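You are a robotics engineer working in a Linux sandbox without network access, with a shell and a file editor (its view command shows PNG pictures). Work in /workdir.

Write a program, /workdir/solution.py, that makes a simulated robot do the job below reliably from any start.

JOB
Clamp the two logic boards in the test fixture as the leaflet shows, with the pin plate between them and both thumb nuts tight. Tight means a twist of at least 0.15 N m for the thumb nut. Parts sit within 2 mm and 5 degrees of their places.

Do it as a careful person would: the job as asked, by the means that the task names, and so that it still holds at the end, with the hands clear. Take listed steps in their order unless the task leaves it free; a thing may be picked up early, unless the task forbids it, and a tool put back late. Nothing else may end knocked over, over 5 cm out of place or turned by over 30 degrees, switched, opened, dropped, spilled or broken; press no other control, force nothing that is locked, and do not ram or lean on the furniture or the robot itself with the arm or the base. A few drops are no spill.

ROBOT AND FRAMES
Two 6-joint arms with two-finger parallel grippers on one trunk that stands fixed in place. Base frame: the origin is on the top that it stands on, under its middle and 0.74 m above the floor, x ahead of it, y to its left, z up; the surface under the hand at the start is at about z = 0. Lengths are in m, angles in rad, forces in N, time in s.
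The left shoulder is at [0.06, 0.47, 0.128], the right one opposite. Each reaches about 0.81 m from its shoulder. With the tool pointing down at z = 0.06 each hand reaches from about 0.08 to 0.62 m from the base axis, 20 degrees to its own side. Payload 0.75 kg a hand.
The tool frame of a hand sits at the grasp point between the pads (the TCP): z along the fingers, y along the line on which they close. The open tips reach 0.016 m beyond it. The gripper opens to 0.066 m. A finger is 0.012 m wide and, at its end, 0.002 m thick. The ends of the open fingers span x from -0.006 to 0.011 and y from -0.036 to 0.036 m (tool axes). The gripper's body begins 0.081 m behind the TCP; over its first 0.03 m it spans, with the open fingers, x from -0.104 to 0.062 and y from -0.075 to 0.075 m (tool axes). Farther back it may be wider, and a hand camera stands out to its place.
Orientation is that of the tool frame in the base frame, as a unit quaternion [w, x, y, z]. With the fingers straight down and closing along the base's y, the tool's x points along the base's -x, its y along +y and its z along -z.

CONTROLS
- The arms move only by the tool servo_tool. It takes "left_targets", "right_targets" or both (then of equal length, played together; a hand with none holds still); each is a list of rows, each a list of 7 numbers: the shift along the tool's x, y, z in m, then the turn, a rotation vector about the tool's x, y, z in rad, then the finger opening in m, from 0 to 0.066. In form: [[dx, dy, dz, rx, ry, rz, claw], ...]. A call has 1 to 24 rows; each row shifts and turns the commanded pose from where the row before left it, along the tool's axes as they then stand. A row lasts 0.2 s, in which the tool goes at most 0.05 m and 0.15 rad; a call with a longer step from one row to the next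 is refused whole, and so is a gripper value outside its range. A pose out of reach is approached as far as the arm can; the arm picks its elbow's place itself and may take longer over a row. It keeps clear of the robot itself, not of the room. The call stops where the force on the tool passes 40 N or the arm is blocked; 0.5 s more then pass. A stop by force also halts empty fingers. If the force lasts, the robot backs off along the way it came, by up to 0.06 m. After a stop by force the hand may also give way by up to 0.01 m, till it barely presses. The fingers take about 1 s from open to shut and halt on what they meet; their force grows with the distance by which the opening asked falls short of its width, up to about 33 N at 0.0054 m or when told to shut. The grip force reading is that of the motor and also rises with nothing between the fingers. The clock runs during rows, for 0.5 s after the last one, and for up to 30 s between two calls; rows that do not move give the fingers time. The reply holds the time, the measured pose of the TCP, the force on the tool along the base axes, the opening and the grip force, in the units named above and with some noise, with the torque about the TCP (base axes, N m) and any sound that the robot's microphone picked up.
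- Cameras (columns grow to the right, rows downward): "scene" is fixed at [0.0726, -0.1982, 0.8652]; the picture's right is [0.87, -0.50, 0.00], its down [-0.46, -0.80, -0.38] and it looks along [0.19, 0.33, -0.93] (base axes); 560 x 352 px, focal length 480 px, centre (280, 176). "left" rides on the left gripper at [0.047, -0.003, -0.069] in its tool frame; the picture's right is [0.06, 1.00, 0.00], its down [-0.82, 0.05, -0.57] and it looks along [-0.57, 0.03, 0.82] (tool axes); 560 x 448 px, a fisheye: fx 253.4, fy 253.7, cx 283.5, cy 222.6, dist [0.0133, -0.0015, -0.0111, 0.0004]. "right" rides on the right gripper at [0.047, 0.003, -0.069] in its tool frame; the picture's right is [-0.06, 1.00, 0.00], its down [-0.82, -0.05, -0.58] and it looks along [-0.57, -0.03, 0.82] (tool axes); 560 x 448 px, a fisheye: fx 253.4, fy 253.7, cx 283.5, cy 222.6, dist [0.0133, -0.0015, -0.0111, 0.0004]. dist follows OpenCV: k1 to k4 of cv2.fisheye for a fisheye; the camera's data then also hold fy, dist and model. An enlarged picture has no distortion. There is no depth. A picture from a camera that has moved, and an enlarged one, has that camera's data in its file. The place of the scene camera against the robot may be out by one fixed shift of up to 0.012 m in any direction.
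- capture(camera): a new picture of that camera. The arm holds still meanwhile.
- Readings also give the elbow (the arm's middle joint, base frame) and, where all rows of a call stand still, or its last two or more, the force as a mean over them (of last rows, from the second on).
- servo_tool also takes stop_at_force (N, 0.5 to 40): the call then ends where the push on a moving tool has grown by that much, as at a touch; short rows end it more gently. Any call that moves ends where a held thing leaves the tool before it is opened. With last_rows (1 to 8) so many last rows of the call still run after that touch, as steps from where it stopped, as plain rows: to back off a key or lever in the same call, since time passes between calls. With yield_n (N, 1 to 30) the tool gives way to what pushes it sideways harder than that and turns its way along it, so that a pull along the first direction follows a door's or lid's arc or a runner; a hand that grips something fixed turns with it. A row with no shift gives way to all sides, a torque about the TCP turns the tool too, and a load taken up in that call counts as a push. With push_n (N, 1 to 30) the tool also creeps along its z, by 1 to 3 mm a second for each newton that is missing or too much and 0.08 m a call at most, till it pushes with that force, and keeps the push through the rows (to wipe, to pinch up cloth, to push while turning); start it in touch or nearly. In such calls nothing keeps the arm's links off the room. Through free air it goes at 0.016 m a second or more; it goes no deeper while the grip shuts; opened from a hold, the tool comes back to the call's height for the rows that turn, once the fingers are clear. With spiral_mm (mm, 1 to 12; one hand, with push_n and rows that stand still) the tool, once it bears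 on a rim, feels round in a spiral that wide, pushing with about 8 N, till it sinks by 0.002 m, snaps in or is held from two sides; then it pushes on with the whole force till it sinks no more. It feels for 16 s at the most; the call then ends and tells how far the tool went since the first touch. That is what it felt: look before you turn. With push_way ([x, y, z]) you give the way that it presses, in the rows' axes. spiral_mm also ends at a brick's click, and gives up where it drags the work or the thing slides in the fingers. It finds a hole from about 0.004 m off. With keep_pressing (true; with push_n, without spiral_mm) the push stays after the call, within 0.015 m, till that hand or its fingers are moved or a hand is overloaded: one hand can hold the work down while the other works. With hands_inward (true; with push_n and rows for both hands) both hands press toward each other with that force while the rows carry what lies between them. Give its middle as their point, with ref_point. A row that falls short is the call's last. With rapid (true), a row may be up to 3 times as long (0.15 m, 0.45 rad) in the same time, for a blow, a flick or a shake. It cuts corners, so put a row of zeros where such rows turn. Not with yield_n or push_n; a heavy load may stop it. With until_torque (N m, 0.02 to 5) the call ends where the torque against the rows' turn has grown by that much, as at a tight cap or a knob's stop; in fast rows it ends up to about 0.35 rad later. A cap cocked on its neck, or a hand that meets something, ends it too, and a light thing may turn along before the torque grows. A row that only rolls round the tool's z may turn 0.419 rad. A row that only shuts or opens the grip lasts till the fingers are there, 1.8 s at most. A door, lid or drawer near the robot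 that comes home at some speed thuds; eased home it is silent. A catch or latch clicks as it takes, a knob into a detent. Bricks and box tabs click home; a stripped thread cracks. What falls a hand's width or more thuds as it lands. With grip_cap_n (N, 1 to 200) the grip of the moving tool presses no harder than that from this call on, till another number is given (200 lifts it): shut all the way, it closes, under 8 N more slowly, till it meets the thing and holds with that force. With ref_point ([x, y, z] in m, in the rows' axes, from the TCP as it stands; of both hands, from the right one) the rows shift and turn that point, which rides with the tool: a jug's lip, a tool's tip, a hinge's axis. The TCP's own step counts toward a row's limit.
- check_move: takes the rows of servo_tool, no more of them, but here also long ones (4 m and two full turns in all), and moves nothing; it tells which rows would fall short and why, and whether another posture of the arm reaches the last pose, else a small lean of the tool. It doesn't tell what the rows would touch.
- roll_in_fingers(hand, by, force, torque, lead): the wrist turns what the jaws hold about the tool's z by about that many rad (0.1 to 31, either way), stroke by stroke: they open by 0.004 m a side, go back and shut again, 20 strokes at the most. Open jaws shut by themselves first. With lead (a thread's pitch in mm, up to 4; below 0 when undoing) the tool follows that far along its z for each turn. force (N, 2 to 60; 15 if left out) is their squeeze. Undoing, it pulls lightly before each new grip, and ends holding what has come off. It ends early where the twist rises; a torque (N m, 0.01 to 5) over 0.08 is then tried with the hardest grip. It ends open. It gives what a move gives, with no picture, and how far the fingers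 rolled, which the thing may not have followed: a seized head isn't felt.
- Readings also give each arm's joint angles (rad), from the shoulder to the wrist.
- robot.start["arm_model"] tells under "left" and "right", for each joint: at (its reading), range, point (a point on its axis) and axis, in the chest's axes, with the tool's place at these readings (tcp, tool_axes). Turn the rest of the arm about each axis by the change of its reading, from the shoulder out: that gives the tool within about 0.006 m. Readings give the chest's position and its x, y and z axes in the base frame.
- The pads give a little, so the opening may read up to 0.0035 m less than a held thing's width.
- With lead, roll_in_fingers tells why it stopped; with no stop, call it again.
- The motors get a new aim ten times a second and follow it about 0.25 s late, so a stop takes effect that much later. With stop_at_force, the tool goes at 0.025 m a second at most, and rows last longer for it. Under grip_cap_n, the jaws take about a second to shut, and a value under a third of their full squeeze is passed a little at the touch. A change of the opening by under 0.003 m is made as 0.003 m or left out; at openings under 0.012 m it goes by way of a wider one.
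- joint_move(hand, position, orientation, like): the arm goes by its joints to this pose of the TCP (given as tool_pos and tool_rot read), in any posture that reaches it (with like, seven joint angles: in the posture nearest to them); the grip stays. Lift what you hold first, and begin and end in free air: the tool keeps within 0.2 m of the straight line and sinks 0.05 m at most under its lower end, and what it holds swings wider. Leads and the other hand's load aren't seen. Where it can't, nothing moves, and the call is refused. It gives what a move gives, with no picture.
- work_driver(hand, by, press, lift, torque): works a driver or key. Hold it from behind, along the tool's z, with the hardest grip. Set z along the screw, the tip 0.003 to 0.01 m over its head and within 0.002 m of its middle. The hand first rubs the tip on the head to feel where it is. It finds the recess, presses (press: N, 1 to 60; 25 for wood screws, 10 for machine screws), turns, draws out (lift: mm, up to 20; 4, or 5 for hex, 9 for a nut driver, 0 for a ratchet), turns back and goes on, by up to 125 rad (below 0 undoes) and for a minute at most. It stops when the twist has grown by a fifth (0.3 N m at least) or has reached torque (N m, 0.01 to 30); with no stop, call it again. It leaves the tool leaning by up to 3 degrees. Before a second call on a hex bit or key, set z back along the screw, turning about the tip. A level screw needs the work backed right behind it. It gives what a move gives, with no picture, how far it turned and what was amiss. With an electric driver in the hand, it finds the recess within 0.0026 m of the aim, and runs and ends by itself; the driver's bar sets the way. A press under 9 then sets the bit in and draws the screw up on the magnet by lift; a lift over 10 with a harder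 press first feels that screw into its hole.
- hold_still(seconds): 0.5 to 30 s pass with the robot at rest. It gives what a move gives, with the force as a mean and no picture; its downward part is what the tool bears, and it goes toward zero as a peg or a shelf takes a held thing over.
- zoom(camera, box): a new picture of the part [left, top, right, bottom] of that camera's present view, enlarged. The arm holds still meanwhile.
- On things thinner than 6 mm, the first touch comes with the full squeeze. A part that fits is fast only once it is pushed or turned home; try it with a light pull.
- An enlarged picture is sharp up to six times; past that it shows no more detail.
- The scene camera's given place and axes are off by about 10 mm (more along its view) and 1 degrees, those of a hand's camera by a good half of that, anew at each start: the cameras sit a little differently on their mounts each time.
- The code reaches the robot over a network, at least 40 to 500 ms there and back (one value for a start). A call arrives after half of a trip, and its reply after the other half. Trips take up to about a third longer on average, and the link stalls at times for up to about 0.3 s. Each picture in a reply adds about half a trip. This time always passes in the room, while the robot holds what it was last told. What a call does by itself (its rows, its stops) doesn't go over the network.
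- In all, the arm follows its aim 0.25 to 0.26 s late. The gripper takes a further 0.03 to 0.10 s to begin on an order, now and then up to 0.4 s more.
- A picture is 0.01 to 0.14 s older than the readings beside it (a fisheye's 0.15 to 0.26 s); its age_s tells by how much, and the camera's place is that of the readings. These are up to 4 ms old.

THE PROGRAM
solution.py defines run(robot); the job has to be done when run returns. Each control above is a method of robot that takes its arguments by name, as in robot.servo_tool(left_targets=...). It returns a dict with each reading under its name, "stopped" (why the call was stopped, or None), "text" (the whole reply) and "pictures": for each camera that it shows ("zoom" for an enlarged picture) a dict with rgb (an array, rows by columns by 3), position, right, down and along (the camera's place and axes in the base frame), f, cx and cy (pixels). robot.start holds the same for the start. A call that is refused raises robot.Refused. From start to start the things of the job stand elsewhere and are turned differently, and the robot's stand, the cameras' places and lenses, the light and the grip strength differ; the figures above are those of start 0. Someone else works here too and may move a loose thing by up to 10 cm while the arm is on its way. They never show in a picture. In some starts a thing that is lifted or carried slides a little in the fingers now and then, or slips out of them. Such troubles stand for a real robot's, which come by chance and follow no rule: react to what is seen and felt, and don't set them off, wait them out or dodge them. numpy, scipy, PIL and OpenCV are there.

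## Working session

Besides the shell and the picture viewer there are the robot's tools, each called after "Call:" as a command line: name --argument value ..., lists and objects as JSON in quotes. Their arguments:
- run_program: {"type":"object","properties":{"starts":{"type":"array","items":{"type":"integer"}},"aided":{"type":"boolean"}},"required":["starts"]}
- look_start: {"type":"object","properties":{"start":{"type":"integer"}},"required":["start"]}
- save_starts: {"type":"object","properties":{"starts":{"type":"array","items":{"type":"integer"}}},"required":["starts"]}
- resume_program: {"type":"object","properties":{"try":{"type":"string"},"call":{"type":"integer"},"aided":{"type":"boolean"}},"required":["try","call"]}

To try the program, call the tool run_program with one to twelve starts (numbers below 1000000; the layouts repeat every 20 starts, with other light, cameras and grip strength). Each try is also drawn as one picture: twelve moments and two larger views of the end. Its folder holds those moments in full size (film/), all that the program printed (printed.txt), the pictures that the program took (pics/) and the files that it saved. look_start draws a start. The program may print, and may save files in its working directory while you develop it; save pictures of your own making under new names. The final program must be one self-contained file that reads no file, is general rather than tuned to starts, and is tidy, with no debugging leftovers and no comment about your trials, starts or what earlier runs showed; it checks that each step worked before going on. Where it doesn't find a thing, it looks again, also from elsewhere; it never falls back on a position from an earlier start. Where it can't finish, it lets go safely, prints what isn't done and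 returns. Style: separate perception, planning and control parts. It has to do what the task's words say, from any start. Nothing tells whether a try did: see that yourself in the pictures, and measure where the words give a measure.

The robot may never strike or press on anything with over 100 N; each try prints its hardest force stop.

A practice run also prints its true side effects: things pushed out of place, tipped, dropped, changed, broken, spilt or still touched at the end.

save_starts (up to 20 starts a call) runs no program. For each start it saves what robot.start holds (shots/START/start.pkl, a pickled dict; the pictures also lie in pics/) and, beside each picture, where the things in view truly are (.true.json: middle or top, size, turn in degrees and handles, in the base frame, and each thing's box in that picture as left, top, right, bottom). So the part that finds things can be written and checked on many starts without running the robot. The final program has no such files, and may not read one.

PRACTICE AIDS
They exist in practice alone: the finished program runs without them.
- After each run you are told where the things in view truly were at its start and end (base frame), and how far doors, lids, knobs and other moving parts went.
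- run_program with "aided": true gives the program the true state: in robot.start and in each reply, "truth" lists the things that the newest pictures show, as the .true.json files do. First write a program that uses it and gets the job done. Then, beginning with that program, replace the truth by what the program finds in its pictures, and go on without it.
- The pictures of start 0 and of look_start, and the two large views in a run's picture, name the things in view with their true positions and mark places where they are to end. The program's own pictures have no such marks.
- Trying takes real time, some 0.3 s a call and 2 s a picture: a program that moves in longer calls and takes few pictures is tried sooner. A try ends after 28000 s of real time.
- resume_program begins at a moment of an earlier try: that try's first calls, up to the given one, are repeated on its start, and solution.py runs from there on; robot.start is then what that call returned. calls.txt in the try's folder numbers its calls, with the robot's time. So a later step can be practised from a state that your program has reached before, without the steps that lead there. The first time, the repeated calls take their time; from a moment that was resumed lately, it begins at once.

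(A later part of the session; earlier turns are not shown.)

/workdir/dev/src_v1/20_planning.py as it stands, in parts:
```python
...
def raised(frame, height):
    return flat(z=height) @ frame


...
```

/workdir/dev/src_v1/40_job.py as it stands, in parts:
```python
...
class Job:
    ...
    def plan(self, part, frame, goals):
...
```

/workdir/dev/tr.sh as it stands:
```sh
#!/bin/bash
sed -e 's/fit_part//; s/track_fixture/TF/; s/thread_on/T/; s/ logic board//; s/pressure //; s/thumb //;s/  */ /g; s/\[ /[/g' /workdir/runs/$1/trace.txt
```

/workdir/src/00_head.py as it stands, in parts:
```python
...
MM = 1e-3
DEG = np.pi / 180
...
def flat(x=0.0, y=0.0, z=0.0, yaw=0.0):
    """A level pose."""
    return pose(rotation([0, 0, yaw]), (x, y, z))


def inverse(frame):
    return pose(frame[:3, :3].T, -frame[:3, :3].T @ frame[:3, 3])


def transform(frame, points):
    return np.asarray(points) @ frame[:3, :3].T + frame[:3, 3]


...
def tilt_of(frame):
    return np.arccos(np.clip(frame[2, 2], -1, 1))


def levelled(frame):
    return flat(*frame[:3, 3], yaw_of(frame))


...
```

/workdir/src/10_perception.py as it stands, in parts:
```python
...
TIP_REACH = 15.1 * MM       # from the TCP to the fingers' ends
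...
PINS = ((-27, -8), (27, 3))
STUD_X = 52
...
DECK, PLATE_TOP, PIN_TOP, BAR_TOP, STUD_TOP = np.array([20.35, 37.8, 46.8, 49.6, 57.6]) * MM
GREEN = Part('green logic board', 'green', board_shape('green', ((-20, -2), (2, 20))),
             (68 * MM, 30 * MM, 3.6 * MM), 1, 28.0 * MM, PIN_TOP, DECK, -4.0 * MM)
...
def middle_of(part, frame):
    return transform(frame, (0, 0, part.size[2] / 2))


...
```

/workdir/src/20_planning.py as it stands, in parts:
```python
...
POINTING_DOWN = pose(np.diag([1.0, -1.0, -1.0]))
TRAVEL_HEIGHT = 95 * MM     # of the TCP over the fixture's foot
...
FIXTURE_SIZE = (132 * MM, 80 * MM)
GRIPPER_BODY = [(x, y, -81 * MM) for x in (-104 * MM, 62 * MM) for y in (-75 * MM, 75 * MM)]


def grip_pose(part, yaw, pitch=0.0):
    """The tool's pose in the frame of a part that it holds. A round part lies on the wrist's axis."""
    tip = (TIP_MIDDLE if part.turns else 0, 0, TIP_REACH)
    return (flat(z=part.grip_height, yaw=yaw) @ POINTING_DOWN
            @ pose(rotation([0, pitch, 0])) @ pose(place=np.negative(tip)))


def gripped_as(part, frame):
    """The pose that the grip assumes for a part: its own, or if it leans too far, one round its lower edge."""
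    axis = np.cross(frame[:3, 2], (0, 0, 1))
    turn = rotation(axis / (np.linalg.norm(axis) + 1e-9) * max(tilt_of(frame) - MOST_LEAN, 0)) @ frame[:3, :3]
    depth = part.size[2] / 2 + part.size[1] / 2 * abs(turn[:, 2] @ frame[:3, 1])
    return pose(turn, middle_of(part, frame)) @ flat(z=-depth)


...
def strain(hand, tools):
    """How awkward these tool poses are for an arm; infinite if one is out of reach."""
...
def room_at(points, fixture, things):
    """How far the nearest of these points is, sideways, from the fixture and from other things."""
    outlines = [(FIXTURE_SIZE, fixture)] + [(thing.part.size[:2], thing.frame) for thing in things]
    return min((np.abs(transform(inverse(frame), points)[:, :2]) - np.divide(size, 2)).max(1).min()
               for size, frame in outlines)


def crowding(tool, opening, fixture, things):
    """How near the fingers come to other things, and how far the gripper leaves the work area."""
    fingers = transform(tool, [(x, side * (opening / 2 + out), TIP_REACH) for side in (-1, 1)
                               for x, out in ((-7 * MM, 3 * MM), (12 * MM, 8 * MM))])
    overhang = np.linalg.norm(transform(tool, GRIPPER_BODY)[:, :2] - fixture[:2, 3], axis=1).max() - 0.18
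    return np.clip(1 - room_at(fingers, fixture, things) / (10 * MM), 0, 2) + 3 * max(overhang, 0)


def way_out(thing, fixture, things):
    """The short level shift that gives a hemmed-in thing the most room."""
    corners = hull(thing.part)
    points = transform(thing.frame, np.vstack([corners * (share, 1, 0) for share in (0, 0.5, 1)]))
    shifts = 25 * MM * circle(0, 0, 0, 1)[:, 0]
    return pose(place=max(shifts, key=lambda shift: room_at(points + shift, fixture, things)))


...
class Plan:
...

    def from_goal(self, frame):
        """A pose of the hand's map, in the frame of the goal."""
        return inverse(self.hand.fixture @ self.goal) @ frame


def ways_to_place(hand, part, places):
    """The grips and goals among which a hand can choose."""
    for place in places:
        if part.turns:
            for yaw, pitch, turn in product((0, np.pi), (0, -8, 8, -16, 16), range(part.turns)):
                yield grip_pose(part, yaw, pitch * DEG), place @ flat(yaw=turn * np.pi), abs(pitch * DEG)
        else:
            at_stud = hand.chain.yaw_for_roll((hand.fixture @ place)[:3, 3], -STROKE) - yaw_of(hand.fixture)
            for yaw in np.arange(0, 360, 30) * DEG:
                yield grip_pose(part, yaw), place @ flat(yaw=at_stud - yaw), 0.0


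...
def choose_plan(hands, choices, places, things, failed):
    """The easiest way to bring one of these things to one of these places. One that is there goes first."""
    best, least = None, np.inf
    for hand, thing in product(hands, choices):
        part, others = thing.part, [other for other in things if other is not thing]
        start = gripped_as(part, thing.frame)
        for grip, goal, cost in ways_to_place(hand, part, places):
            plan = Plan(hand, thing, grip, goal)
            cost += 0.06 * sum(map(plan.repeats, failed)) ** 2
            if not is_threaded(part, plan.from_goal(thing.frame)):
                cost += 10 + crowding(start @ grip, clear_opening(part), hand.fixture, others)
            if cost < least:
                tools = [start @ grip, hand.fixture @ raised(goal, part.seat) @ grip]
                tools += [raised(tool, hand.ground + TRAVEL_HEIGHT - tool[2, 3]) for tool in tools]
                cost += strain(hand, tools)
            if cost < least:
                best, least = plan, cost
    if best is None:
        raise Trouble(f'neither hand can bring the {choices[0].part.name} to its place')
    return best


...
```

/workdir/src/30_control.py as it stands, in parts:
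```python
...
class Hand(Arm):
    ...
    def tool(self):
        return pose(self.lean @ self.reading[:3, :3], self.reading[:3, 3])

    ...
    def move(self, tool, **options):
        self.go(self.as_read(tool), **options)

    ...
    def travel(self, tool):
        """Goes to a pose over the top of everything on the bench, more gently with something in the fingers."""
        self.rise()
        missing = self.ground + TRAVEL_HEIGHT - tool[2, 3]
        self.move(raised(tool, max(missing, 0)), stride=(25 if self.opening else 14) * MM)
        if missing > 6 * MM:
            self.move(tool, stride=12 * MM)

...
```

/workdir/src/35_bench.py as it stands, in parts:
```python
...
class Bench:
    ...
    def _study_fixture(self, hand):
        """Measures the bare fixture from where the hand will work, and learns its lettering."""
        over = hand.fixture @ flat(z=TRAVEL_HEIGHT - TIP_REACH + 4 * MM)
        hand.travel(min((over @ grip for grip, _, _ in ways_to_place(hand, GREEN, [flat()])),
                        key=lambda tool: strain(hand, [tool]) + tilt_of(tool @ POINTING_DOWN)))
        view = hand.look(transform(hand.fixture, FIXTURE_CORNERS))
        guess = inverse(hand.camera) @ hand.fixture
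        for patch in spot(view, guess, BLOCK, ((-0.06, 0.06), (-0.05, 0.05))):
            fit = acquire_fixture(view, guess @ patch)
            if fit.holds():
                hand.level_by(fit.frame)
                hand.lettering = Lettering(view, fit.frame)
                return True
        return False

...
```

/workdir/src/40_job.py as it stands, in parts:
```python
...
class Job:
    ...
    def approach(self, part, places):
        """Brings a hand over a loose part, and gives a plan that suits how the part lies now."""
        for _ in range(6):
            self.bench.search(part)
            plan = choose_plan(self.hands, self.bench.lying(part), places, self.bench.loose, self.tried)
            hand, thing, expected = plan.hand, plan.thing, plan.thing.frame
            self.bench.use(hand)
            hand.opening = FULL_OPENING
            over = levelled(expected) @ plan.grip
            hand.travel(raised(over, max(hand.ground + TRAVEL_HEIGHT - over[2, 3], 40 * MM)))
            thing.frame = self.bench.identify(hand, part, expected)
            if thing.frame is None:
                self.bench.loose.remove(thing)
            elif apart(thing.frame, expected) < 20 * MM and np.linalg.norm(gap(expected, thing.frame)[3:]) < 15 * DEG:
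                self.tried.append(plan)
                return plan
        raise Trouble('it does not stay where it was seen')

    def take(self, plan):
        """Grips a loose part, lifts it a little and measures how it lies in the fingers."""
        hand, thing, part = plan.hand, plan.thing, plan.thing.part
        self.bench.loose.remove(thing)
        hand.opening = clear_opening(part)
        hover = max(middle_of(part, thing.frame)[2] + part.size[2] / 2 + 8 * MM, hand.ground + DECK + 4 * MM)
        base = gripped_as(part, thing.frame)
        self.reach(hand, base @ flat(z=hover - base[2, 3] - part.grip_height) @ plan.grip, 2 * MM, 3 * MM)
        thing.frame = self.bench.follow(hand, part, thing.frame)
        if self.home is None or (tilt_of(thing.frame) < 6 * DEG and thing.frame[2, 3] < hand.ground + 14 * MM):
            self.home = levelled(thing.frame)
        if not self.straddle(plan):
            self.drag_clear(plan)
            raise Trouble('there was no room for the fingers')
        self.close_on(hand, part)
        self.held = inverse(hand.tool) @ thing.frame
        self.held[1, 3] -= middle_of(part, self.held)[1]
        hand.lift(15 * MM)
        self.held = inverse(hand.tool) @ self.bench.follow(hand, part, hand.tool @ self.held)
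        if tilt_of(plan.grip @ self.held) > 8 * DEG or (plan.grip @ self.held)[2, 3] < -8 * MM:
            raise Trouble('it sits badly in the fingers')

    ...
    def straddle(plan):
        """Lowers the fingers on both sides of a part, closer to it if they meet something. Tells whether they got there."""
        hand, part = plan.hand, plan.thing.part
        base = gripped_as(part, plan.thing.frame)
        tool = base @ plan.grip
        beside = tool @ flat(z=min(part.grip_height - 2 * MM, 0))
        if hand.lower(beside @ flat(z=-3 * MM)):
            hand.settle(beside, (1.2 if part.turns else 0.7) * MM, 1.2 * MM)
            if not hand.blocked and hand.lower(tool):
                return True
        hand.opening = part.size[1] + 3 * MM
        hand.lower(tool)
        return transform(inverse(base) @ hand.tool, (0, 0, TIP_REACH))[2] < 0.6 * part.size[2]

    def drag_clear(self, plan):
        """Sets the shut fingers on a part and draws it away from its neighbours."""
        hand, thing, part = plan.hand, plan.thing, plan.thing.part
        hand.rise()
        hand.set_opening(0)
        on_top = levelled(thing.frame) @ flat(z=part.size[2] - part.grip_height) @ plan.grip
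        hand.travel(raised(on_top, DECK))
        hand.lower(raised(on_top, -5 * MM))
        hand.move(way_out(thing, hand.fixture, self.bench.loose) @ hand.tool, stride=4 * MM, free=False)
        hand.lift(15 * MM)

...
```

View /workdir/runs/029_start13/film.png

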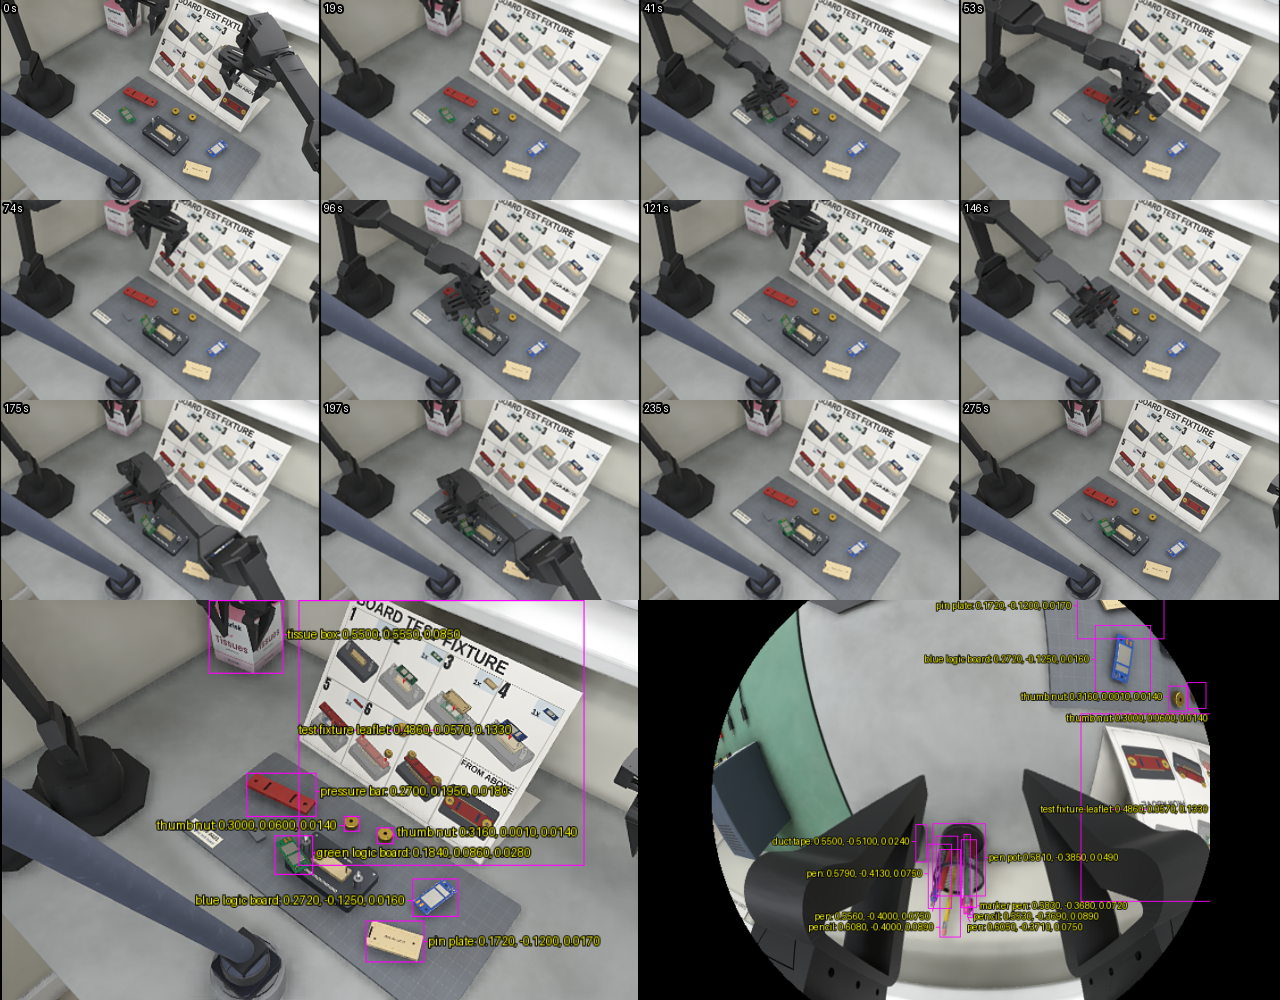

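```bash
cd /workdir && dev/tr.sh 029_start13 | sed -n '/INJECT/,$p' | cut -c1-200 | head -90; cat dev/show.py
```

```text
INJECT green mid
[37] l rise step [0. 0. 61.6] miss [0.3 0.2 -1. ] F [0. -0.8 -2.3] p -4.0 w 28.8
[39] l opening (0.038,) -> 37.8 g 0.0 F [0.4 1.1 -0.9]
[40] hold_still {'seconds': 1} -> [] [[0.2104, 0.0204, 0.1106], [0.1, 0.7, -0.3], [0.06, 0.02, 0.0], 0.0378, [1.255, 0.438, 0.0, 1.349, -0.019, 1.354, -0.332]] 51.7
[41] l opening (0,) -> 0.0 g 25.9 F [0.1 0.4 -0.7]
PRINT green: INJECTED drop mid
[43] l approach/search/vantages/travel step [49. 83. 173.7] miss [1. 0.2 -0.3] F [-0.3 1.6 -2.1] p -3.8 w 66.0
 #21 pic21@45 approach/search/identify/find_part: green [4.7 1. 23.6 -30.7 -2.3 -0.1] n=105 share=0.47
 #22 pic21@45 approach/search/identify/find_part: green [0.1 3.1 -0.3 15.8 -1.7 1.5] n=184 share=0.81
[46] l approach/travel step [-70.6 -17.4 -188.3] miss [0.7 0.4 -1.5] F [-0.1 1.1 1. ] p 0.0 w 66.0
 #23 pic22@47 approach/identify/find_part: green [-5.2 0.3 -0.7 46.4 -3.4 -8.1] n=199 share=0.88
 #24 pic22@47 approach/identify/find_part: green [-0. 0.1 -0.1 0.2 0.2 -0. ] n=159 share=0.70
[48] l take/reach/settle step [-8.1 1.7 -39.1] miss [1.4 -2.6 11.5] F [-1.7 2.7 9.8] p 8.8 w 42.0
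PRINT green: something is in the way
[49] l run/let_go/rise step [0. 0. 29.1] miss [0.4 0.2 0.9] F [0. -0.6 -2.5] p -3.5 w 42.0
[50] l approach/search/vantages/travel step [75.2 17.5 187.7] miss [-0.6 -0.7 0. ] F [-1.7 2.5 -1.7] p -2.7 w 66.0
 #25 pic24@52 approach/search/identify/find_part: green [3.9 -0.8 24.5 -46.3 -2.7 6.3] n=153 share=0.68
 #26 pic24@52 approach/search/identify/find_part: green [-0. 0.2 0.2 0.1 0. 0. ] n=191 share=0.85
[53] l approach/travel step [-68.3 -14.9 -188.6] miss [-0.6 0.4 1. ] F [0.4 -0.2 0.6] p 0.0 w 66.0
 #27 pic25@54 approach/identify/find_part: green [-4.4 -0. -1.2 46.1 -3.9 -8.5] n=191 share=0.85
 #28 pic25@54 approach/identify/find_part: green [-0.1 0.2 -0.2 0.3 0.2 -0.1] n=158 share=0.70
[55] l take/reach/settle step [-7.7 2.2 -41.9] miss [0.3 -0.5 10.8] F [-3. 6.8 11.3] p 10.7 w 41.7
PRINT green: something is in the way
[56] l run/let_go/rise step [0. 0. 30.1] miss [0.5 -0.1 1.4] F [1.2 -0.3 -1.4] p -2.0 w 42.0
[57] l approach/search/vantages/travel step [76.4 13.6 187.2] miss [0.7 0. 0.2] F [-1.1 3.5 -3.1] p -3.7 w 66.0
 #29 pic27@59 approach/search/identify/find_part: green [5. 0.6 23.6 -30.3 -1.2 -4.7] n=109 share=0.48
 #30 pic27@59 approach/search/identify/find_part: green [0.1 3. -0.5 16.2 -1.7 1.5] n=192 share=0.85
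[60] l approach/travel step [-70.8 -19.5 -188.8] miss [-0.2 0.1 -0.1] F [-0.8 0.3 1.2] p 0.0 w 66.0
 #31 pic28@61 approach/identify/find_part: green [-5.4 0.4 0.9 46.6 -3.3 -8. ] n=214 share=0.95
 #32 pic28@61 approach/identify/find_part: green [-0. 0.1 -0.1 0.3 0.1 -0.1] n=164 share=0.73
[62] l take/reach/settle step [-6.4 1.4 -39.7] miss [-0.2 -2.6 11.4] F [-1.5 1.3 10.8] p 9.6 w 42.3
PRINT green: something is in the way
[63] l run/let_go/rise step [0. 0. 28.4] miss [-1.5 -0.9 0.3] F [-0.5 0. -1.1] p -2.3 w 42.0
[64] l approach/search/vantages/travel step [78.4 21.5 188.3] miss [1.6 -0.3 -1.5] F [-1.2 3. -2.6] p -3.8 w 66.0
 #33 pic30@66 approach/search/identify/find_part: green [4.7 0.9 23.2 -30.4 -2. -0.7] n=108 share=0.48
 #34 pic30@66 approach/search/identify/find_part: green [0.1 3.3 -0. 15.8 -1.6 1.4] n=191 share=0.85
[67] l approach/travel step [-70.3 -15.4 -187.1] miss [-0.5 -0.7 -0.2] F [0.2 0.3 0.2] p 0.0 w 66.0
 #35 pic31@68 approach/identify/find_part: green [-4.1 -0.1 -1.9 45.8 -3.6 -8.2] n=191 share=0.85
 #36 pic31@68 approach/identify/find_part: green [-0.1 0.2 -0.2 0.3 0.2 -0.1] n=159 share=0.70
[69] l take/reach/settle step [-8.1 3.1 -41.2] miss [2.6 -2.1 11.6] F [-1.5 3.5 11.3] p 11.1 w 42.0
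PRINT green: something is in the way
[70] l run/let_go/rise step [0. 0. 29.8] miss [0.3 -0.4 0.3] F [0.4 -0.5 -1.7] p -1.9 w 42.0
[71] l approach/search/vantages/travel step [74.4 15.8 188.3] miss [0.2 0. -0.5] F [-1.3 1.9 -3.1] p -3.3 w 66.0
 #37 pic33@73 approach/search/identify/find_part: green [4.5 1.4 20.9 -28.6 -2.6 -0.9] n=102 share=0.46
 #38 pic33@73 approach/search/identify/find_part: green [-0.1 4.6 1.8 17.6 -2.1 1.7] n=193 share=0.85
[74] l approach/travel step [-70.2 -19.6 -188.1] miss [0.2 0. -0.7] F [-0.5 -1.7 0.6] p 0.0 w 66.0
 #39 pic34@75 approach/identify/find_part: green [-5.2 0.1 0.8 46.3 -3.8 -9.5] n=211 share=0.94
 #40 pic34@75 approach/identify/find_part: green [-0. 0.1 -0.1 0.3 0.3 0.1] n=163 share=0.72
[76] l take/reach/settle step [-7.2 1.5 -39.4] miss [0.2 -1.7 11.8] F [-1.5 1.5 11.2] p 10.6 w 42.0
PRINT green: something is in the way
[77] l run/let_go/rise step [0. 0. 28.3] miss [-1.3 0.4 0.1] F [0.3 -0.4 -1.9] p -2.5 w 42.0
[78] l approach/search/vantages/travel step [78.1 19.4 188.5] miss [0.9 -0.5 -1. ] F [-1.2 3.7 -2.5] p -3.1 w 66.0
 #41 pic36@80 approach/search/identify/find_part: green [4.8 1.1 22.6 -29.4 -1.8 -0.7] n=105 share=0.47
 #42 pic36@80 approach/search/identify/find_part: green [0.1 3.3 -0. 16.5 -1.4 1.3] n=191 share=0.85
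[81] l approach/travel step [-70.3 -17.4 -187.6] miss [0.5 -0.2 -0.2] F [0.5 -0.6 0.9] p 0.0 w 66.0
 #43 pic37@82 approach/identify/find_part: green [-5.6 2. 0.5 46.1 0.1 0.1] n=202 share=0.89
 #44 pic37@82 approach/identify/find_part: green [-0. 0.1 -0.1 0.2 0.2 0. ] n=159 share=0.70
[83] l take/reach/settle step [-8. 2.7 -39.9] miss [0.7 -2. 11.1] F [-1.4 2.5 10.3] p 9.4 w 42.0
PRINT green: something is in the way
[84] l run/let_go/rise step [0. 0. 29.] miss [-0.1 0.4 1.4] F [-0.5 0.2 -2.2] p -3.1 w 42.0
[85] l approach/search/vantages/travel step [76.3 17. 187.2] miss [-1. 0.2 -0.5] F [-2.1 3.7 -2.8] p -3.7 w 66.0
 #45 pic39@87 approach/search/identify/find_part: green [4.9 0.9 23. -32.9 -2. -0.8] n=113 share=0.50
 #46 pic39@87 approach/search/identify/find_part: green [0.1 2.6 -0.1 12.6 -1.5 1.4] n=197 share=0.87
[88] l approach/use/travel step [81. 229.8 -39.5] miss [-0.6 -0.5 -0.1] F [2.5 -1.3 2.8] p 0.3 w 66.0
[89] r approach/travel step [-148.1 418.6 -143.5] miss [0. 0.1 -0.7] F [-1. -3.9 -0.6] p 0.0 w 66.0
 #47 pic40@90 approach/identify/find_part: green [1.4 1.9 3.1 46.5 -0. 0. ] n=214 share=0.95
 #48 pic40@90 approach/identify/find_part: green [0. 0.1 -0.1 0.1 -0. -0.1] n=177 share=0.79
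[91] r take/reach/settle step [-12.7 -3.7 -38.9] miss [0.6 0.2 5.9] F [-1.7 -3.8 11.2] p 11.8 w 42.6
PRINT green: something is in the way
[92] r run/let_go/rise step [0. 0. 33.7] miss [-1.1 0.5 -0.9] F [0.7 2. -1.7] p -1.1 w 42.0
[93] r approach/search/vantages/travel step [81.4 -185.1 187. ] miss [-1.1 0. 0.2] F [-0.5 1.4 -1.2] p -0.6 w 66.0
 #49 pic42@95 approach/search/identify/find_part: green [-13. -6.9 27.9 -46. -2.9 3.3] n=167 share=0.74
 #50 pic42@95 approach/search/identify/find_part: green [0.1 0.2 0.1 0. -0. -0. ] n=202 share=0.89
[96] r approach/travel step [-84.6 184.6 -186.3] miss [-0.2 0.5 1.5] F [-1.5 -5.1 -0.2] p 0.0 w 66.0
 #51 pic43@97 approach/identify/find_part: green [-1.4 2.2 -2.8 46. 0.1 0.7] n=216 share=0.96
 #52 pic43@97 approach/identify/find_part: green [0.1 0.1 -0.1 0.1 -0.1 -0.1] n=179 share=0.80
[98] r take/reach/settle step [5.4 2.8 -40.9] miss [-2.6 0.6 -3.1] F [-0.1 1.6 1.4] p 0.0 w 42.0
[99] r take/reach/settle step [2.6 -0.6 3.1] miss [-2.3 1.4 3.3] F [-1. -3.4 -0.6] p -2.0 w 42.0
[100] r take/reach/settle step [2.3 -1.4 -3.3] miss [-2.5 1.2 0.1] F [-0.1 5.3 0.3] p -1.1 w 42.0
[101] r take/reach/settle step [2.5 -1.2 0. ] miss [-2.4 1.4 -0.3] F [-1.5 1.9 1.4] p 0.0 w 42.0
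[102] r take/reach/settle step [2.4 -1.4 0. ] miss [-2.6 0.6 -0.4] F [-1.3 -5.2 -0.4] p -1.8 w 42.0
[103] r take/reach/settle step [2.6 -0.6 0. ] miss [-2.5 0.7 -0.1] F [-1.6 -3.1 -1.2] p -2.6 w 41.7
[104] r take/reach/settle step [2.5 -0.7 0. ] miss [-2.4 0.9 0. ] F [-1.4 6.7 1.3] p -0.1 w 41.7
 #53 pic44@105 take/follow: green [2.7 -14.7 -7.3 -45.5 -1.4 1.3] n=204 share=0.91
 -- green in fixture [-58.6 -17.1 15.7] tilt [-2. 0.2] | in hand [6.9 6.7 39.2]
[106] r take/straddle/lower step [6.1 -3.6 -2.2] miss [-6.4 3.7 8.8] F [-0.6 7.7 4.6] p 3.2 w 41.7
[107] r take/straddle/lower step [6.4 -3.8 -12.2] miss [-8.5 3.8 7.5] F [-3.7 3.2 9.8] p 8.4 w 41.4
[108] r take/straddle/lower step [8.5 -3.6 -3.3] miss [-5.5 2.5 1. ] F [-1.6 0.9 3.4] p 2.0 w 33.0
[109] r take/straddle/lower step [5.5 -2.6 -4.3] miss [-5.5 2.4 4.4] F [-2.6 1.1 -0.8] p -2.2 w 33.0
[110] r take/straddle/lower step [5.5 -2.6 -7.8] miss [-6.2 3.7 4.9] F [-2.9 -1.7 6.1] p 4.7 w 33.0
exec(open('/workdir/dev/lib.py').read())
r=Run(sys.argv[1]);cols=int(sys.argv[2]);scale=float(sys.argv[3])
def one(a):
    if a[0]=='p':
        im=cv2.resize(np.clip(r.pic(int(a[1:])).rgb,0,255).astype(np.uint8),None,fx=scale,fy=scale,interpolation=cv2.INTER_CUBIC);cv2.putText(im,a,(3,14),0,.5,(255,255,0));return im
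    return r.img(int(a),scale)
mont([one(a) for a in sys.argv[4:]],'/workdir/pics/a.png',cols)
```

```bash
cd /workdir && dev/tr.sh 029_start13 | sed -n '/^\[110\]/,$p' | cut -c1-170 | head -48; echo ......; dev/tr.sh 029_start1 | tac | sed '/INJECT nut top/q' | tac | cut -c1-170 | head -30
```

```text
[110] r take/straddle/lower step [5.5 -2.6 -7.8] miss [-6.2 3.7 4.9] F [-2.9 -1.7 6.1] p 4.7 w 33.0
[111] r take/straddle/lower step [6.2 -3.8 -8.2] miss [-8.7 1.9 -0.9] F [-2. 0.9 4.6] p 3.2 w 33.0
[112] r take/straddle/lower step [8.7 -2. -2.5] miss [-9.2 2.2 1. ] F [-1.9 5.3 6.1] p 4.7 w 33.0
[113] r take/straddle/lower step [9.2 -2.3 -4.3] miss [-9.7 3.4 2.2] F [-3.9 2.6 9.3] p 7.9 w 33.0
[114] r take/drag_clear/rise step [0. 0. 56.] miss [1.7 -0.5 -0.7] F [-1.4 -6.5 -0.8] p -2.2 w 33.6
[115] r opening (0,) -> 0.0 g 22.8 F [0.9 6.7 0.5]
[116] r take/drag_clear/travel/rise step [0. 0. 6.3] miss [0.6 0.6 -0.2] F [-1.4 -4.7 -0.4] p -1.8 w 0.0
[117] r take/drag_clear/travel step [7. -3.9 0.2] miss [4.1 -0.3 -0.7] F [1.4 7.2 -0.3] p -1.7 w 0.0
[118] r take/drag_clear/travel step [-4.1 0.3 -39.5] miss [0.4 -1.5 -6.9] F [0.7 2.7 -0.3] p 0.0 w 0.0
[119] r take/drag_clear/lower step [-0.4 1.5 -3.7] miss [-0.5 -0.2 0.5] F [1.9 7.4 -0.2] p 0.1 w 0.0
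[120] r take/drag_clear/lower step [0.5 0.2 -4.2] miss [0.3 -0.2 1.6] F [0.9 2.7 0.5] p 0.8 w 0.0
[121] r take/drag_clear/lower step [-0.3 0.2 -5.3] miss [1.9 -0.2 2.2] F [-0.4 2. 9.9] p 10.2 w 0.0
[122] r take/drag_clear step [-23.1 9.6 0. ] miss [0.9 -0.1 0.6] F [-1.4 -5.1 0.3] p 0.6 w 0.0
[123] r take/drag_clear/lift step [0. 0. 15.] miss [0.4 -0.5 -0.5] F [-0.2 1. -1.9] p -1.6 w 0.0
PRINT green: there was no room for the fingers
[124] r run/let_go/rise step [0. 0. 40.9] miss [0.2 0.8 0.6] F [-0.6 -6.1 -0.4] p -0.1 w 0.0
[125] r approach/search/vantages/travel step [96.5 -193.6 185.5] miss [0.8 -0.4 -2. ] F [0.5 -0.5 -1.8] p -1.5 w 66.0
 #54 pic46@127 approach/search/identify/find_part: green [-5. -1. 10.5 0.7 -3.6 -0.5] n=171 share=0.76
 #55 pic46@127 approach/search/identify/find_part: green [0.2 0.1 0.2 -1.2 -0.4 0.1] n=212 share=0.94
[128] r approach/travel step [-92.8 191.8 -184.1] miss [0.7 -0.2 1.5] F [-0.7 -5.4 -0.5] p 0.0 w 66.0
 #56 pic47@129 approach/identify/find_part: green [-2. -3.1 2.8 0.3 0.1 0.2] n=220 share=0.98
 #57 pic47@129 approach/identify/find_part: green [-0. 0. 0. 0.2 -0. 0. ] n=179 share=0.79
[130] r take/reach/settle step [14.6 -3.4 -50.2] miss [-7.9 3.5 9.6] F [-2.8 0.6 8.6] p 9.1 w 41.4
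PRINT green: something is in the way
[131] r run/let_go/rise step [0. 0. 39.1] miss [0.1 0. 1. ] F [-0.6 -6.1 -1.3] p -0.8 w 42.0
[132] r approach/search/vantages/travel step [84.5 -191.3 185.1] miss [0.7 -1.1 -0.5] F [0.2 0.8 -1.8] p -1.3 w 66.0
 #58 pic49@134 approach/search/identify/find_part: green [-5.9 -1.7 11.9 -0.2 -3. -0.9] n=148 share=0.65
 #59 pic49@134 approach/search/identify/find_part: green [-0.4 -0.2 -1. -2.1 0.1 -0.1] n=205 share=0.91
[135] r approach/use/travel step [79.3 -228.9 -39.5] miss [0.1 -1.2 2.2] F [2.3 1.6 1.3] p 0.0 w 66.0
[137] l approach/travel step [-171.5 -238.6 -148.5] miss [1.2 -0.9 1.3] F [-0.7 2.9 -0.1] p 0.0 w 66.0
 #60 pic50@138 approach/identify/find_part: green [-3.3 -3. 0.3 0.6 0.5 -0.1] n=218 share=0.97
 #61 pic50@138 approach/identify/find_part: green [-0. 0. 0. 0.3 -0. 0. ] n=180 share=0.80
[139] l approach/travel step [20.7 -0.7 -1.3] miss [2.9 0.3 -0.2] F [-0.8 2.8 -0.2] p -0.1 w 66.0
 #62 pic51@140 approach/identify/find_part: green [-3.5 -2.1 -0.3 -0.1 0.5 0. ] n=216 share=0.96
 #63 pic51@140 approach/identify/find_part: green [0. 0. -0. 0.3 -0.1 -0. ] n=179 share=0.80
[141] TEXT ['stops so far: 1, the hardest at 40 N', 'stopped in row 8 (left hand): the force on the tool passed its limit at 40 N (the readings are from after the stop); 
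[141] l take/reach/settle step [-3.1 0.7 -48.5] miss [2.6 -2.3 25.5] F [-0.5 -0.4 -1.5] p -1.4 w 42.0
PRINT green: the left arm stopped in row 8 (left hand): the force on the tool passed its limit at 40 N (the readings are from after the stop); the commanded pose is now t
[142] TEXT ['stops so far: 1, the hardest at 40 N']
[142] l run/let_go/rise step [0. 0. 23.2] miss [1.2 -1.3 6.7] F [0.1 0.4 -1.4] p -1.3 w 42.0
[143] TEXT ['stops so far: 1, the hardest at 40 N']
[144] TEXT ['stops so far: 1, the hardest at 40 N']
[144] l approach/search/vantages/travel step [66.6 13.5 181.6] miss [-0.7 -0.6 0.2] F [-2.2 3.5 -2.2] p -2.1 w 66.0
 #64 pic53@146 approach/search/identify/find_part: green [0.3 -0.9 12.8 1. -0.9 -0. ] n=163 share=0.72
 #65 pic53@146 approach/search/identify/find_part: green [-0. 0. -0. 0.6 -0.3 0.1] n=202 share=0.90
[147] TEXT ['stops so far: 1, the hardest at 40 N']
[147] l approach/use/travel step [80.7 230.6 -40.2] miss [-0.2 -0.9 0.1] F [2.8 -0.2 1.4] p 0.0 w 66.0
[148] TEXT ['stops so far: 1, the hardest at 40 N']
......
INJECT nut top
[540] r rise step [0. 0. 63.5] miss [0. -0.1 -0.3] F [-0.2 0.9 -2.3] p -3.5 w 24.6
[541] r opening (0.034,) -> 34.5 g 0.2 F [-0.8 0.4 0. ]
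[542] hold_still {'seconds': 1} -> [] [[0.3391, 0.3336, 0.252], [-0.5, -0.3, 0.7], [0.0, -0.02, 0.0], 0.066, [0.426, -0.155, 0.0, 1.665, 0.045, 1.641, 0.428]] 672.0
[543] r opening (0,) -> 0.0 g 19.3 F [0.2 0.5 0.9]
PRINT nut: INJECTED drop top
[545] r approach/search/vantages/travel step [-11.3 -28. 191. ] miss [0. 0.5 -0.7] F [-0.1 -2.5 -1.8] p -3.0 w 65.5
 #135 pic134@548 approach/search/identify/find_part: nut [2.9 4.9 -19.6 4.9 -6.3 0.2] n=122 share=0.85
[549] r approach/use/travel step [80. -230.5 -39.3] miss [0.5 1.1 2.6] F [1.8 1.2 1.1] p 0.0 w 65.5
[549] l approach/travel step [-62.2 -403.9 -144.1] miss [62.2 403.9 144.1] F [2.1 -0.7 2. ] p 0.0 w 66.0
PRINT nut: a pose is out of reach
[549] l approach/travel step [-62.2 -403.9 -144.1] miss [62.2 403.9 144.1] F [2.1 -0.7 2. ] p 0.0 w 66.0
PRINT nut: a pose is out of reach
[549] l approach/travel step [-62.2 -403.9 -144.1] miss [62.2 403.9 144.1] F [2.1 -0.7 2. ] p 0.0 w 66.0
PRINT nut: a pose is out of reach
[549] l approach/travel step [-62.2 -403.9 -144.1] miss [62.2 403.9 144.1] F [2.1 -0.7 2. ] p 0.0 w 66.0
PRINT nut: a pose is out of reach
[549] l approach/travel step [-62.2 -403.9 -144.1] miss [62.2 403.9 144.1] F [2.1 -0.7 2. ] p 0.0 w 66.0
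PRINT nut: a pose is out of reach
[549] l approach/travel step [-62.2 -403.9 -144.1] miss [62.2 403.9 144.1] F [2.1 -0.7 2. ] p 0.0 w 66.0
PRINT nut: a pose is out of reach
[549] l approach/travel step [-62.2 -403.9 -144.1] miss [62.2 403.9 144.1] F [2.1 -0.7 2. ] p 0.0 w 66.0
PRINT nut: a pose is out of reach
[549] l approach/travel step [-62.2 -403.9 -144.1] miss [62.2 403.9 144.1] F [2.1 -0.7 2. ] p 0.0 w 66.0
PRINT nut: a pose is out of reach
[549] l approach/travel step [-62.2 -403.9 -144.1] miss [62.2 403.9 144.1] F [2.1 -0.7 2. ] p 0.0 w 66.0
PRINT nut: a pose is out of reach
[549] l approach/travel step [-62.2 -403.9 -144.1] miss [62.2 403.9 144.1] F [2.1 -0.7 2. ] p 0.0 w 66.0
PRINT nut: a pose is out of reach
[549] l approach/travel step [-62.2 -403.9 -144.1] miss [62.2 403.9 144.1] F [2.1 -0.7 2. ] p 0.0 w 66.0
```

```bash
cd /workdir && dev/tr.sh 029_start19 | sed -n '/INJECT pin/,$p' | cut -c1-170 | head -24; python3 -c "
from PIL import Image
im=Image.open('runs/029_start19/film.png').crop((0,600,640,1000)).resize((1280,800));im.save('pics/a.png')"
```

```text
INJECT pin plate mid
[100] r rise step [0. 0. 61.2] miss [0.4 0.8 -1.8] F [-0.1 1.2 -1.9] p -2.7 w 36.7
[102] r opening (0.046,) -> 45.9 g 0.1 F [0.2 -1.3 -0.5]
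[103] hold_still {'seconds': 1} -> [] [[0.3381, 0.3314, 0.254], [1.3, -1.0, 0.1], [-0.01, -0.04, -0.01], 0.0659, [0.469, -0.213, 0.0, 1.719, -0.012, 1.552, 0.473]] 139.8
[104] r opening (0,) -> 0.0 g 26.0 F [0.3 -1.3 -1.6]
PRINT pin plate: INJECTED drop mid
[106] r approach/search/vantages/travel step [48.8 -79.4 179.1] miss [0. -0.8 1.1] F [-2. -2.9 -3.1] p -3.9 w 65.9
 #45 pic44@108 approach/search/identify/find_part: pin plate [0.2 3.5 21.1 34.6 -0.4 0.1] n=76 share=0.40
 #46 pic44@108 approach/search/identify/find_part: pin plate [-3.9 -1.6 -0.2 -5.7 -0.7 -0.8] n=110 share=0.59
[109] r approach/search/vantages/travel step [-40. -59.2 -71.1] miss [1. 0.1 0.3] F [1.3 1.1 -0.4] p 0.0 w 65.9
 #47 pic46@111 approach/search/identify/find_part: pin plate [0.7 0.9 -0.7 35.1 -1.9 0.6] n=112 share=0.60
 #48 pic46@111 approach/search/identify/find_part: pin plate [-6.9 -9.8 11.1 -4.4 -2.2 -2. ] n=117 share=0.62
[113] r approach/search/vantages/travel step [99. -60.1 -20.3] miss [0.3 1.2 -0.5] F [-2.5 -1.7 -1.7] p 0.0 w 65.9
 #49 pic49@115 approach/search/identify/find_part: pin plate [30.7 7. 48.8 -29.4 -8.4 0.3] n=55 share=0.32
 #50 pic49@115 approach/search/identify/find_part: pin plate [15.7 -4.1 -19. 1.7 -28.7 6.8] n=48 share=0.28
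[116] r approach/search/vantages/travel step [-50.3 218.8 -9.5] miss [0.4 0.1 0.5] F [-2.6 -5.3 -2. ] p 0.0 w 65.9
 #51 pic51@118 approach/search/identify/find_part: pin plate [-2.5 -3.4 1.9 19.1 2. -1.6] n=66 share=0.35
 #52 pic51@118 approach/search/identify/find_part: pin plate [-0.3 -5.7 -0.2 -16.8 2.1 2.6] n=110 share=0.59
[119] r approach/search/vantages/travel step [59.6 -120.1 79.5] miss [-0.6 0.2 -0.8] F [2.8 3.8 2.1] p 4.1 w 65.9
[121] r search/vantages/use/travel step [10.6 -210.2 -19.2] miss [0.5 1.2 -0.2] F [2.5 0.6 1. ] p 0.0 w 65.9
[122] l approach/search/vantages/travel step [-77.9 -231.6 40.2] miss [0.3 0.8 -0.3] F [-1.9 2.8 -2.2] p -4.0 w 65.9
 #53 pic54@124 approach/search/identify/find_part: pin plate [-28.5 17. 50.1 28.7 9.8 -6.5] n=83 share=0.44
 #54 pic54@124 approach/search/identify/find_part: pin plate [-16.8 5.7 -6.8 -20.2 3.9 6.5] n=89 share=0.47
[125] l approach/search/vantages/travel step [-40.3 59.2 -69.7] miss [0.9 0.3 -0.9] F [3.2 -3.1 0.5] p 0.0 w 65.9
```

View /workdir/pics/a.png

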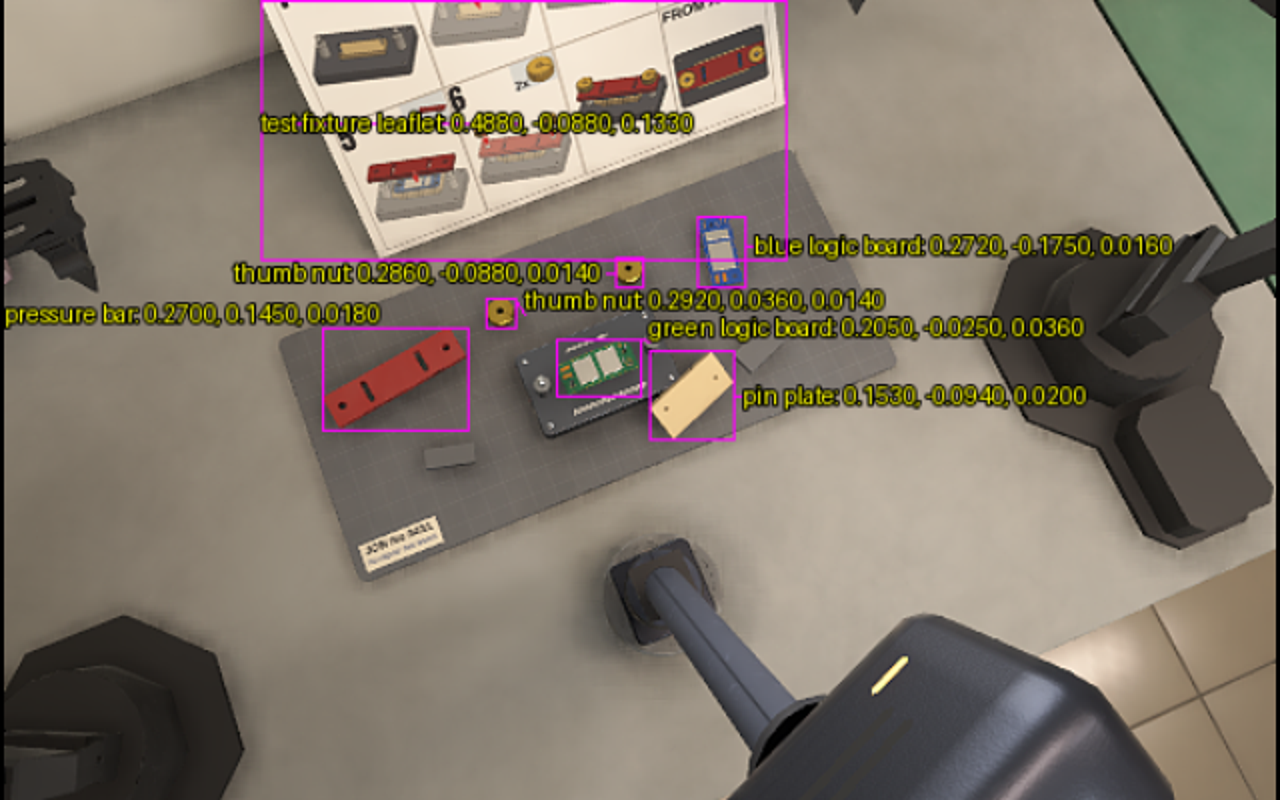

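```bash
cd /workdir && cp -r src dev/src_028 && python3 - <<'EOF'
import re
def sub(path, old, new):
    s=open(path).read(); assert s.count(old)==1,(path,old,s.count(old)); open(path,'w').write(s.replace(old,new))
P='src/20_planning.py'
sub(P,'''GRIPPER_BODY = [(x, y, -81 * MM) for x in (-104 * MM, 62 * MM) for y in (-75 * MM, 75 * MM)]
''','''GRIPPER_BODY = [(x, y, -81 * MM) for x in (-104 * MM, 62 * MM) for y in (-75 * MM, 75 * MM)]
UPRIGHTS = np.array([(x, 0, 42, 7) for x in (-STUD_X, STUD_X)] + [(x, y, 42, 2) for x, y in PINS]) * MM  # with radii
''')
sub(P,'''def crowding(tool, opening, fixture, things):
    """How near the fingers come to other things, and how far the gripper leaves the work area."""
    fingers = transform(tool, [(x, side * (opening / 2 + out), TIP_REACH) for side in (-1, 1)
                               for x, out in ((-7 * MM, 3 * MM), (12 * MM, 8 * MM))])
    overhang = np.linalg.norm(transform(tool, GRIPPER_BODY)[:, :2] - fixture[:2, 3], axis=1).max() - 0.18
    return np.clip(1 - room_at(fingers, fixture, things) / (10 * MM), 0, 2) + 3 * max(overhang, 0)
''','''def room_at_uprights(tool, opening, fixture):
    """How far the fingers stay from the fixture's studs and pins, sideways."""
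    x, y, _ = transform(inverse(tool) @ fixture, UPRIGHTS[:, :3]).T
    beside = np.maximum(np.abs(x - 2 * MM) - 11 * MM, np.abs(np.abs(y) - opening / 2 - 3 * MM) - 8 * MM)
    return (beside - UPRIGHTS[:, 3]).min()


def crowding(tool, opening, fixture, things):
    """How near the fingers come to other things, and how far the gripper leaves the work area."""
    fingers = transform(tool, [(x, side * (opening / 2 + out), TIP_REACH) for side in (-1, 1)
                               for x, out in ((-7 * MM, 3 * MM), (12 * MM, 8 * MM))])
    overhang = np.linalg.norm(transform(tool, GRIPPER_BODY)[:, :2] - fixture[:2, 3], axis=1).max() - 0.18
    return (np.clip(1 - room_at(fingers, fixture, things) / (10 * MM), 0, 2) + 3 * max(overhang, 0)
            + np.clip(1 - room_at_uprights(tool, opening, fixture) / (3 * MM), 0, 4))
''')
sub(P,'''    """The grips and goals among which a hand can choose."""
    for place in places:
        if part.turns:
            for yaw, pitch, turn in product((0, np.pi), (0, -8, 8, -16, 16), range(part.turns)):
                yield grip_pose(part, yaw, pitch * DEG), place @ flat(yaw=turn * np.pi), abs(pitch * DEG)
''','''    """The grips and goals among which a hand can choose, each with its cost."""
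    for place in places:
        if part.turns:
            for aside, pitch, yaw, turn in product((0, -20, 20), (0, -8, 8, -16, 16), (0, np.pi), range(part.turns)):
                grip = flat(x=aside * MM) @ grip_pose(part, yaw, pitch * DEG)
                yield grip, place @ flat(yaw=turn * np.pi), abs(pitch * DEG) + abs(aside) / 40
''')
sub(P,'''                tools = [start @ grip, hand.fixture @ raised(goal, part.seat) @ grip]
                tools += [raised(tool, hand.ground + TRAVEL_HEIGHT - tool[2, 3]) for tool in tools]
                cost += strain(hand, tools)
''','''                tools = [start @ grip, hand.fixture @ raised(goal, part.seat) @ grip]
                tools += [raised(tool, hand.ground + TRAVEL_HEIGHT - tool[2, 3]) for tool in tools]
                cost += strain(hand, tools) if np.isfinite(strain(hand, [plan.lookout()])) else np.inf
''')
sub(P,'''    def from_goal(self, frame):''','''    def lookout(self):
        """The tool's pose, high over the part, from which it is looked at before the grip."""
        over = levelled(self.thing.frame) @ self.grip
        return raised(over, max(self.hand.ground + TRAVEL_HEIGHT - over[2, 3], 40 * MM))

    def from_goal(self, frame):''')
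B='src/35_bench.py'
sub(B,'''        hand.travel(min((over @ grip for grip, _, _ in ways_to_place(hand, GREEN, [flat()])),
                        key=lambda tool: strain(hand, [tool]) + tilt_of(tool @ POINTING_DOWN)))
''','''        grip, _, _ = min(ways_to_place(hand, GREEN, [flat()]), key=lambda way: strain(hand, [over @ way[0]]) + way[2])
        hand.travel(over @ grip)
''')
J='src/40_job.py'
sub(J,'''            over = levelled(expected) @ plan.grip
            hand.travel(raised(over, max(hand.ground + TRAVEL_HEIGHT - over[2, 3], 40 * MM)))
''','''            hand.travel(plan.lookout())
''')
sub(J,'''        hover = max(middle_of(part, thing.frame)[2] + part.size[2] / 2 + 8 * MM, hand.ground + DECK + 4 * MM)
        base = gripped_as(part, thing.frame)
''','''        base, middle = gripped_as(part, thing.frame), middle_of(part, thing.frame)
        highest = STUD_TOP if room_at([middle], hand.fixture, []) < 18 * MM else DECK
        hover = max(middle[2] + part.size[2] / 2 + 8 * MM, hand.ground + highest + 4 * MM)
''')
sub(J,'''        """Lowers the fingers on both sides of a part, closer to it if they meet something. Tells whether they got there."""
''','''        """Lowers the fingers beside a part, closer to it if they meet something. Tells whether they got there."""
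''')
sub(J,'''        hand.move(way_out(thing, hand.fixture, self.bench.loose) @ hand.tool, stride=4 * MM, free=False)
''','''        hand.move(way_out(thing, hand.fixture, self.bench.loose) @ raised(hand.tool, -2 * MM), stride=4 * MM, free=False)
''')
EOF
awk 'length>120{print FILENAME": "FNR": "length}' src/*.py
dev/build.sh dev/debug.py dev/inject.py
```

```text
src/40_job.py: 154: 121
```

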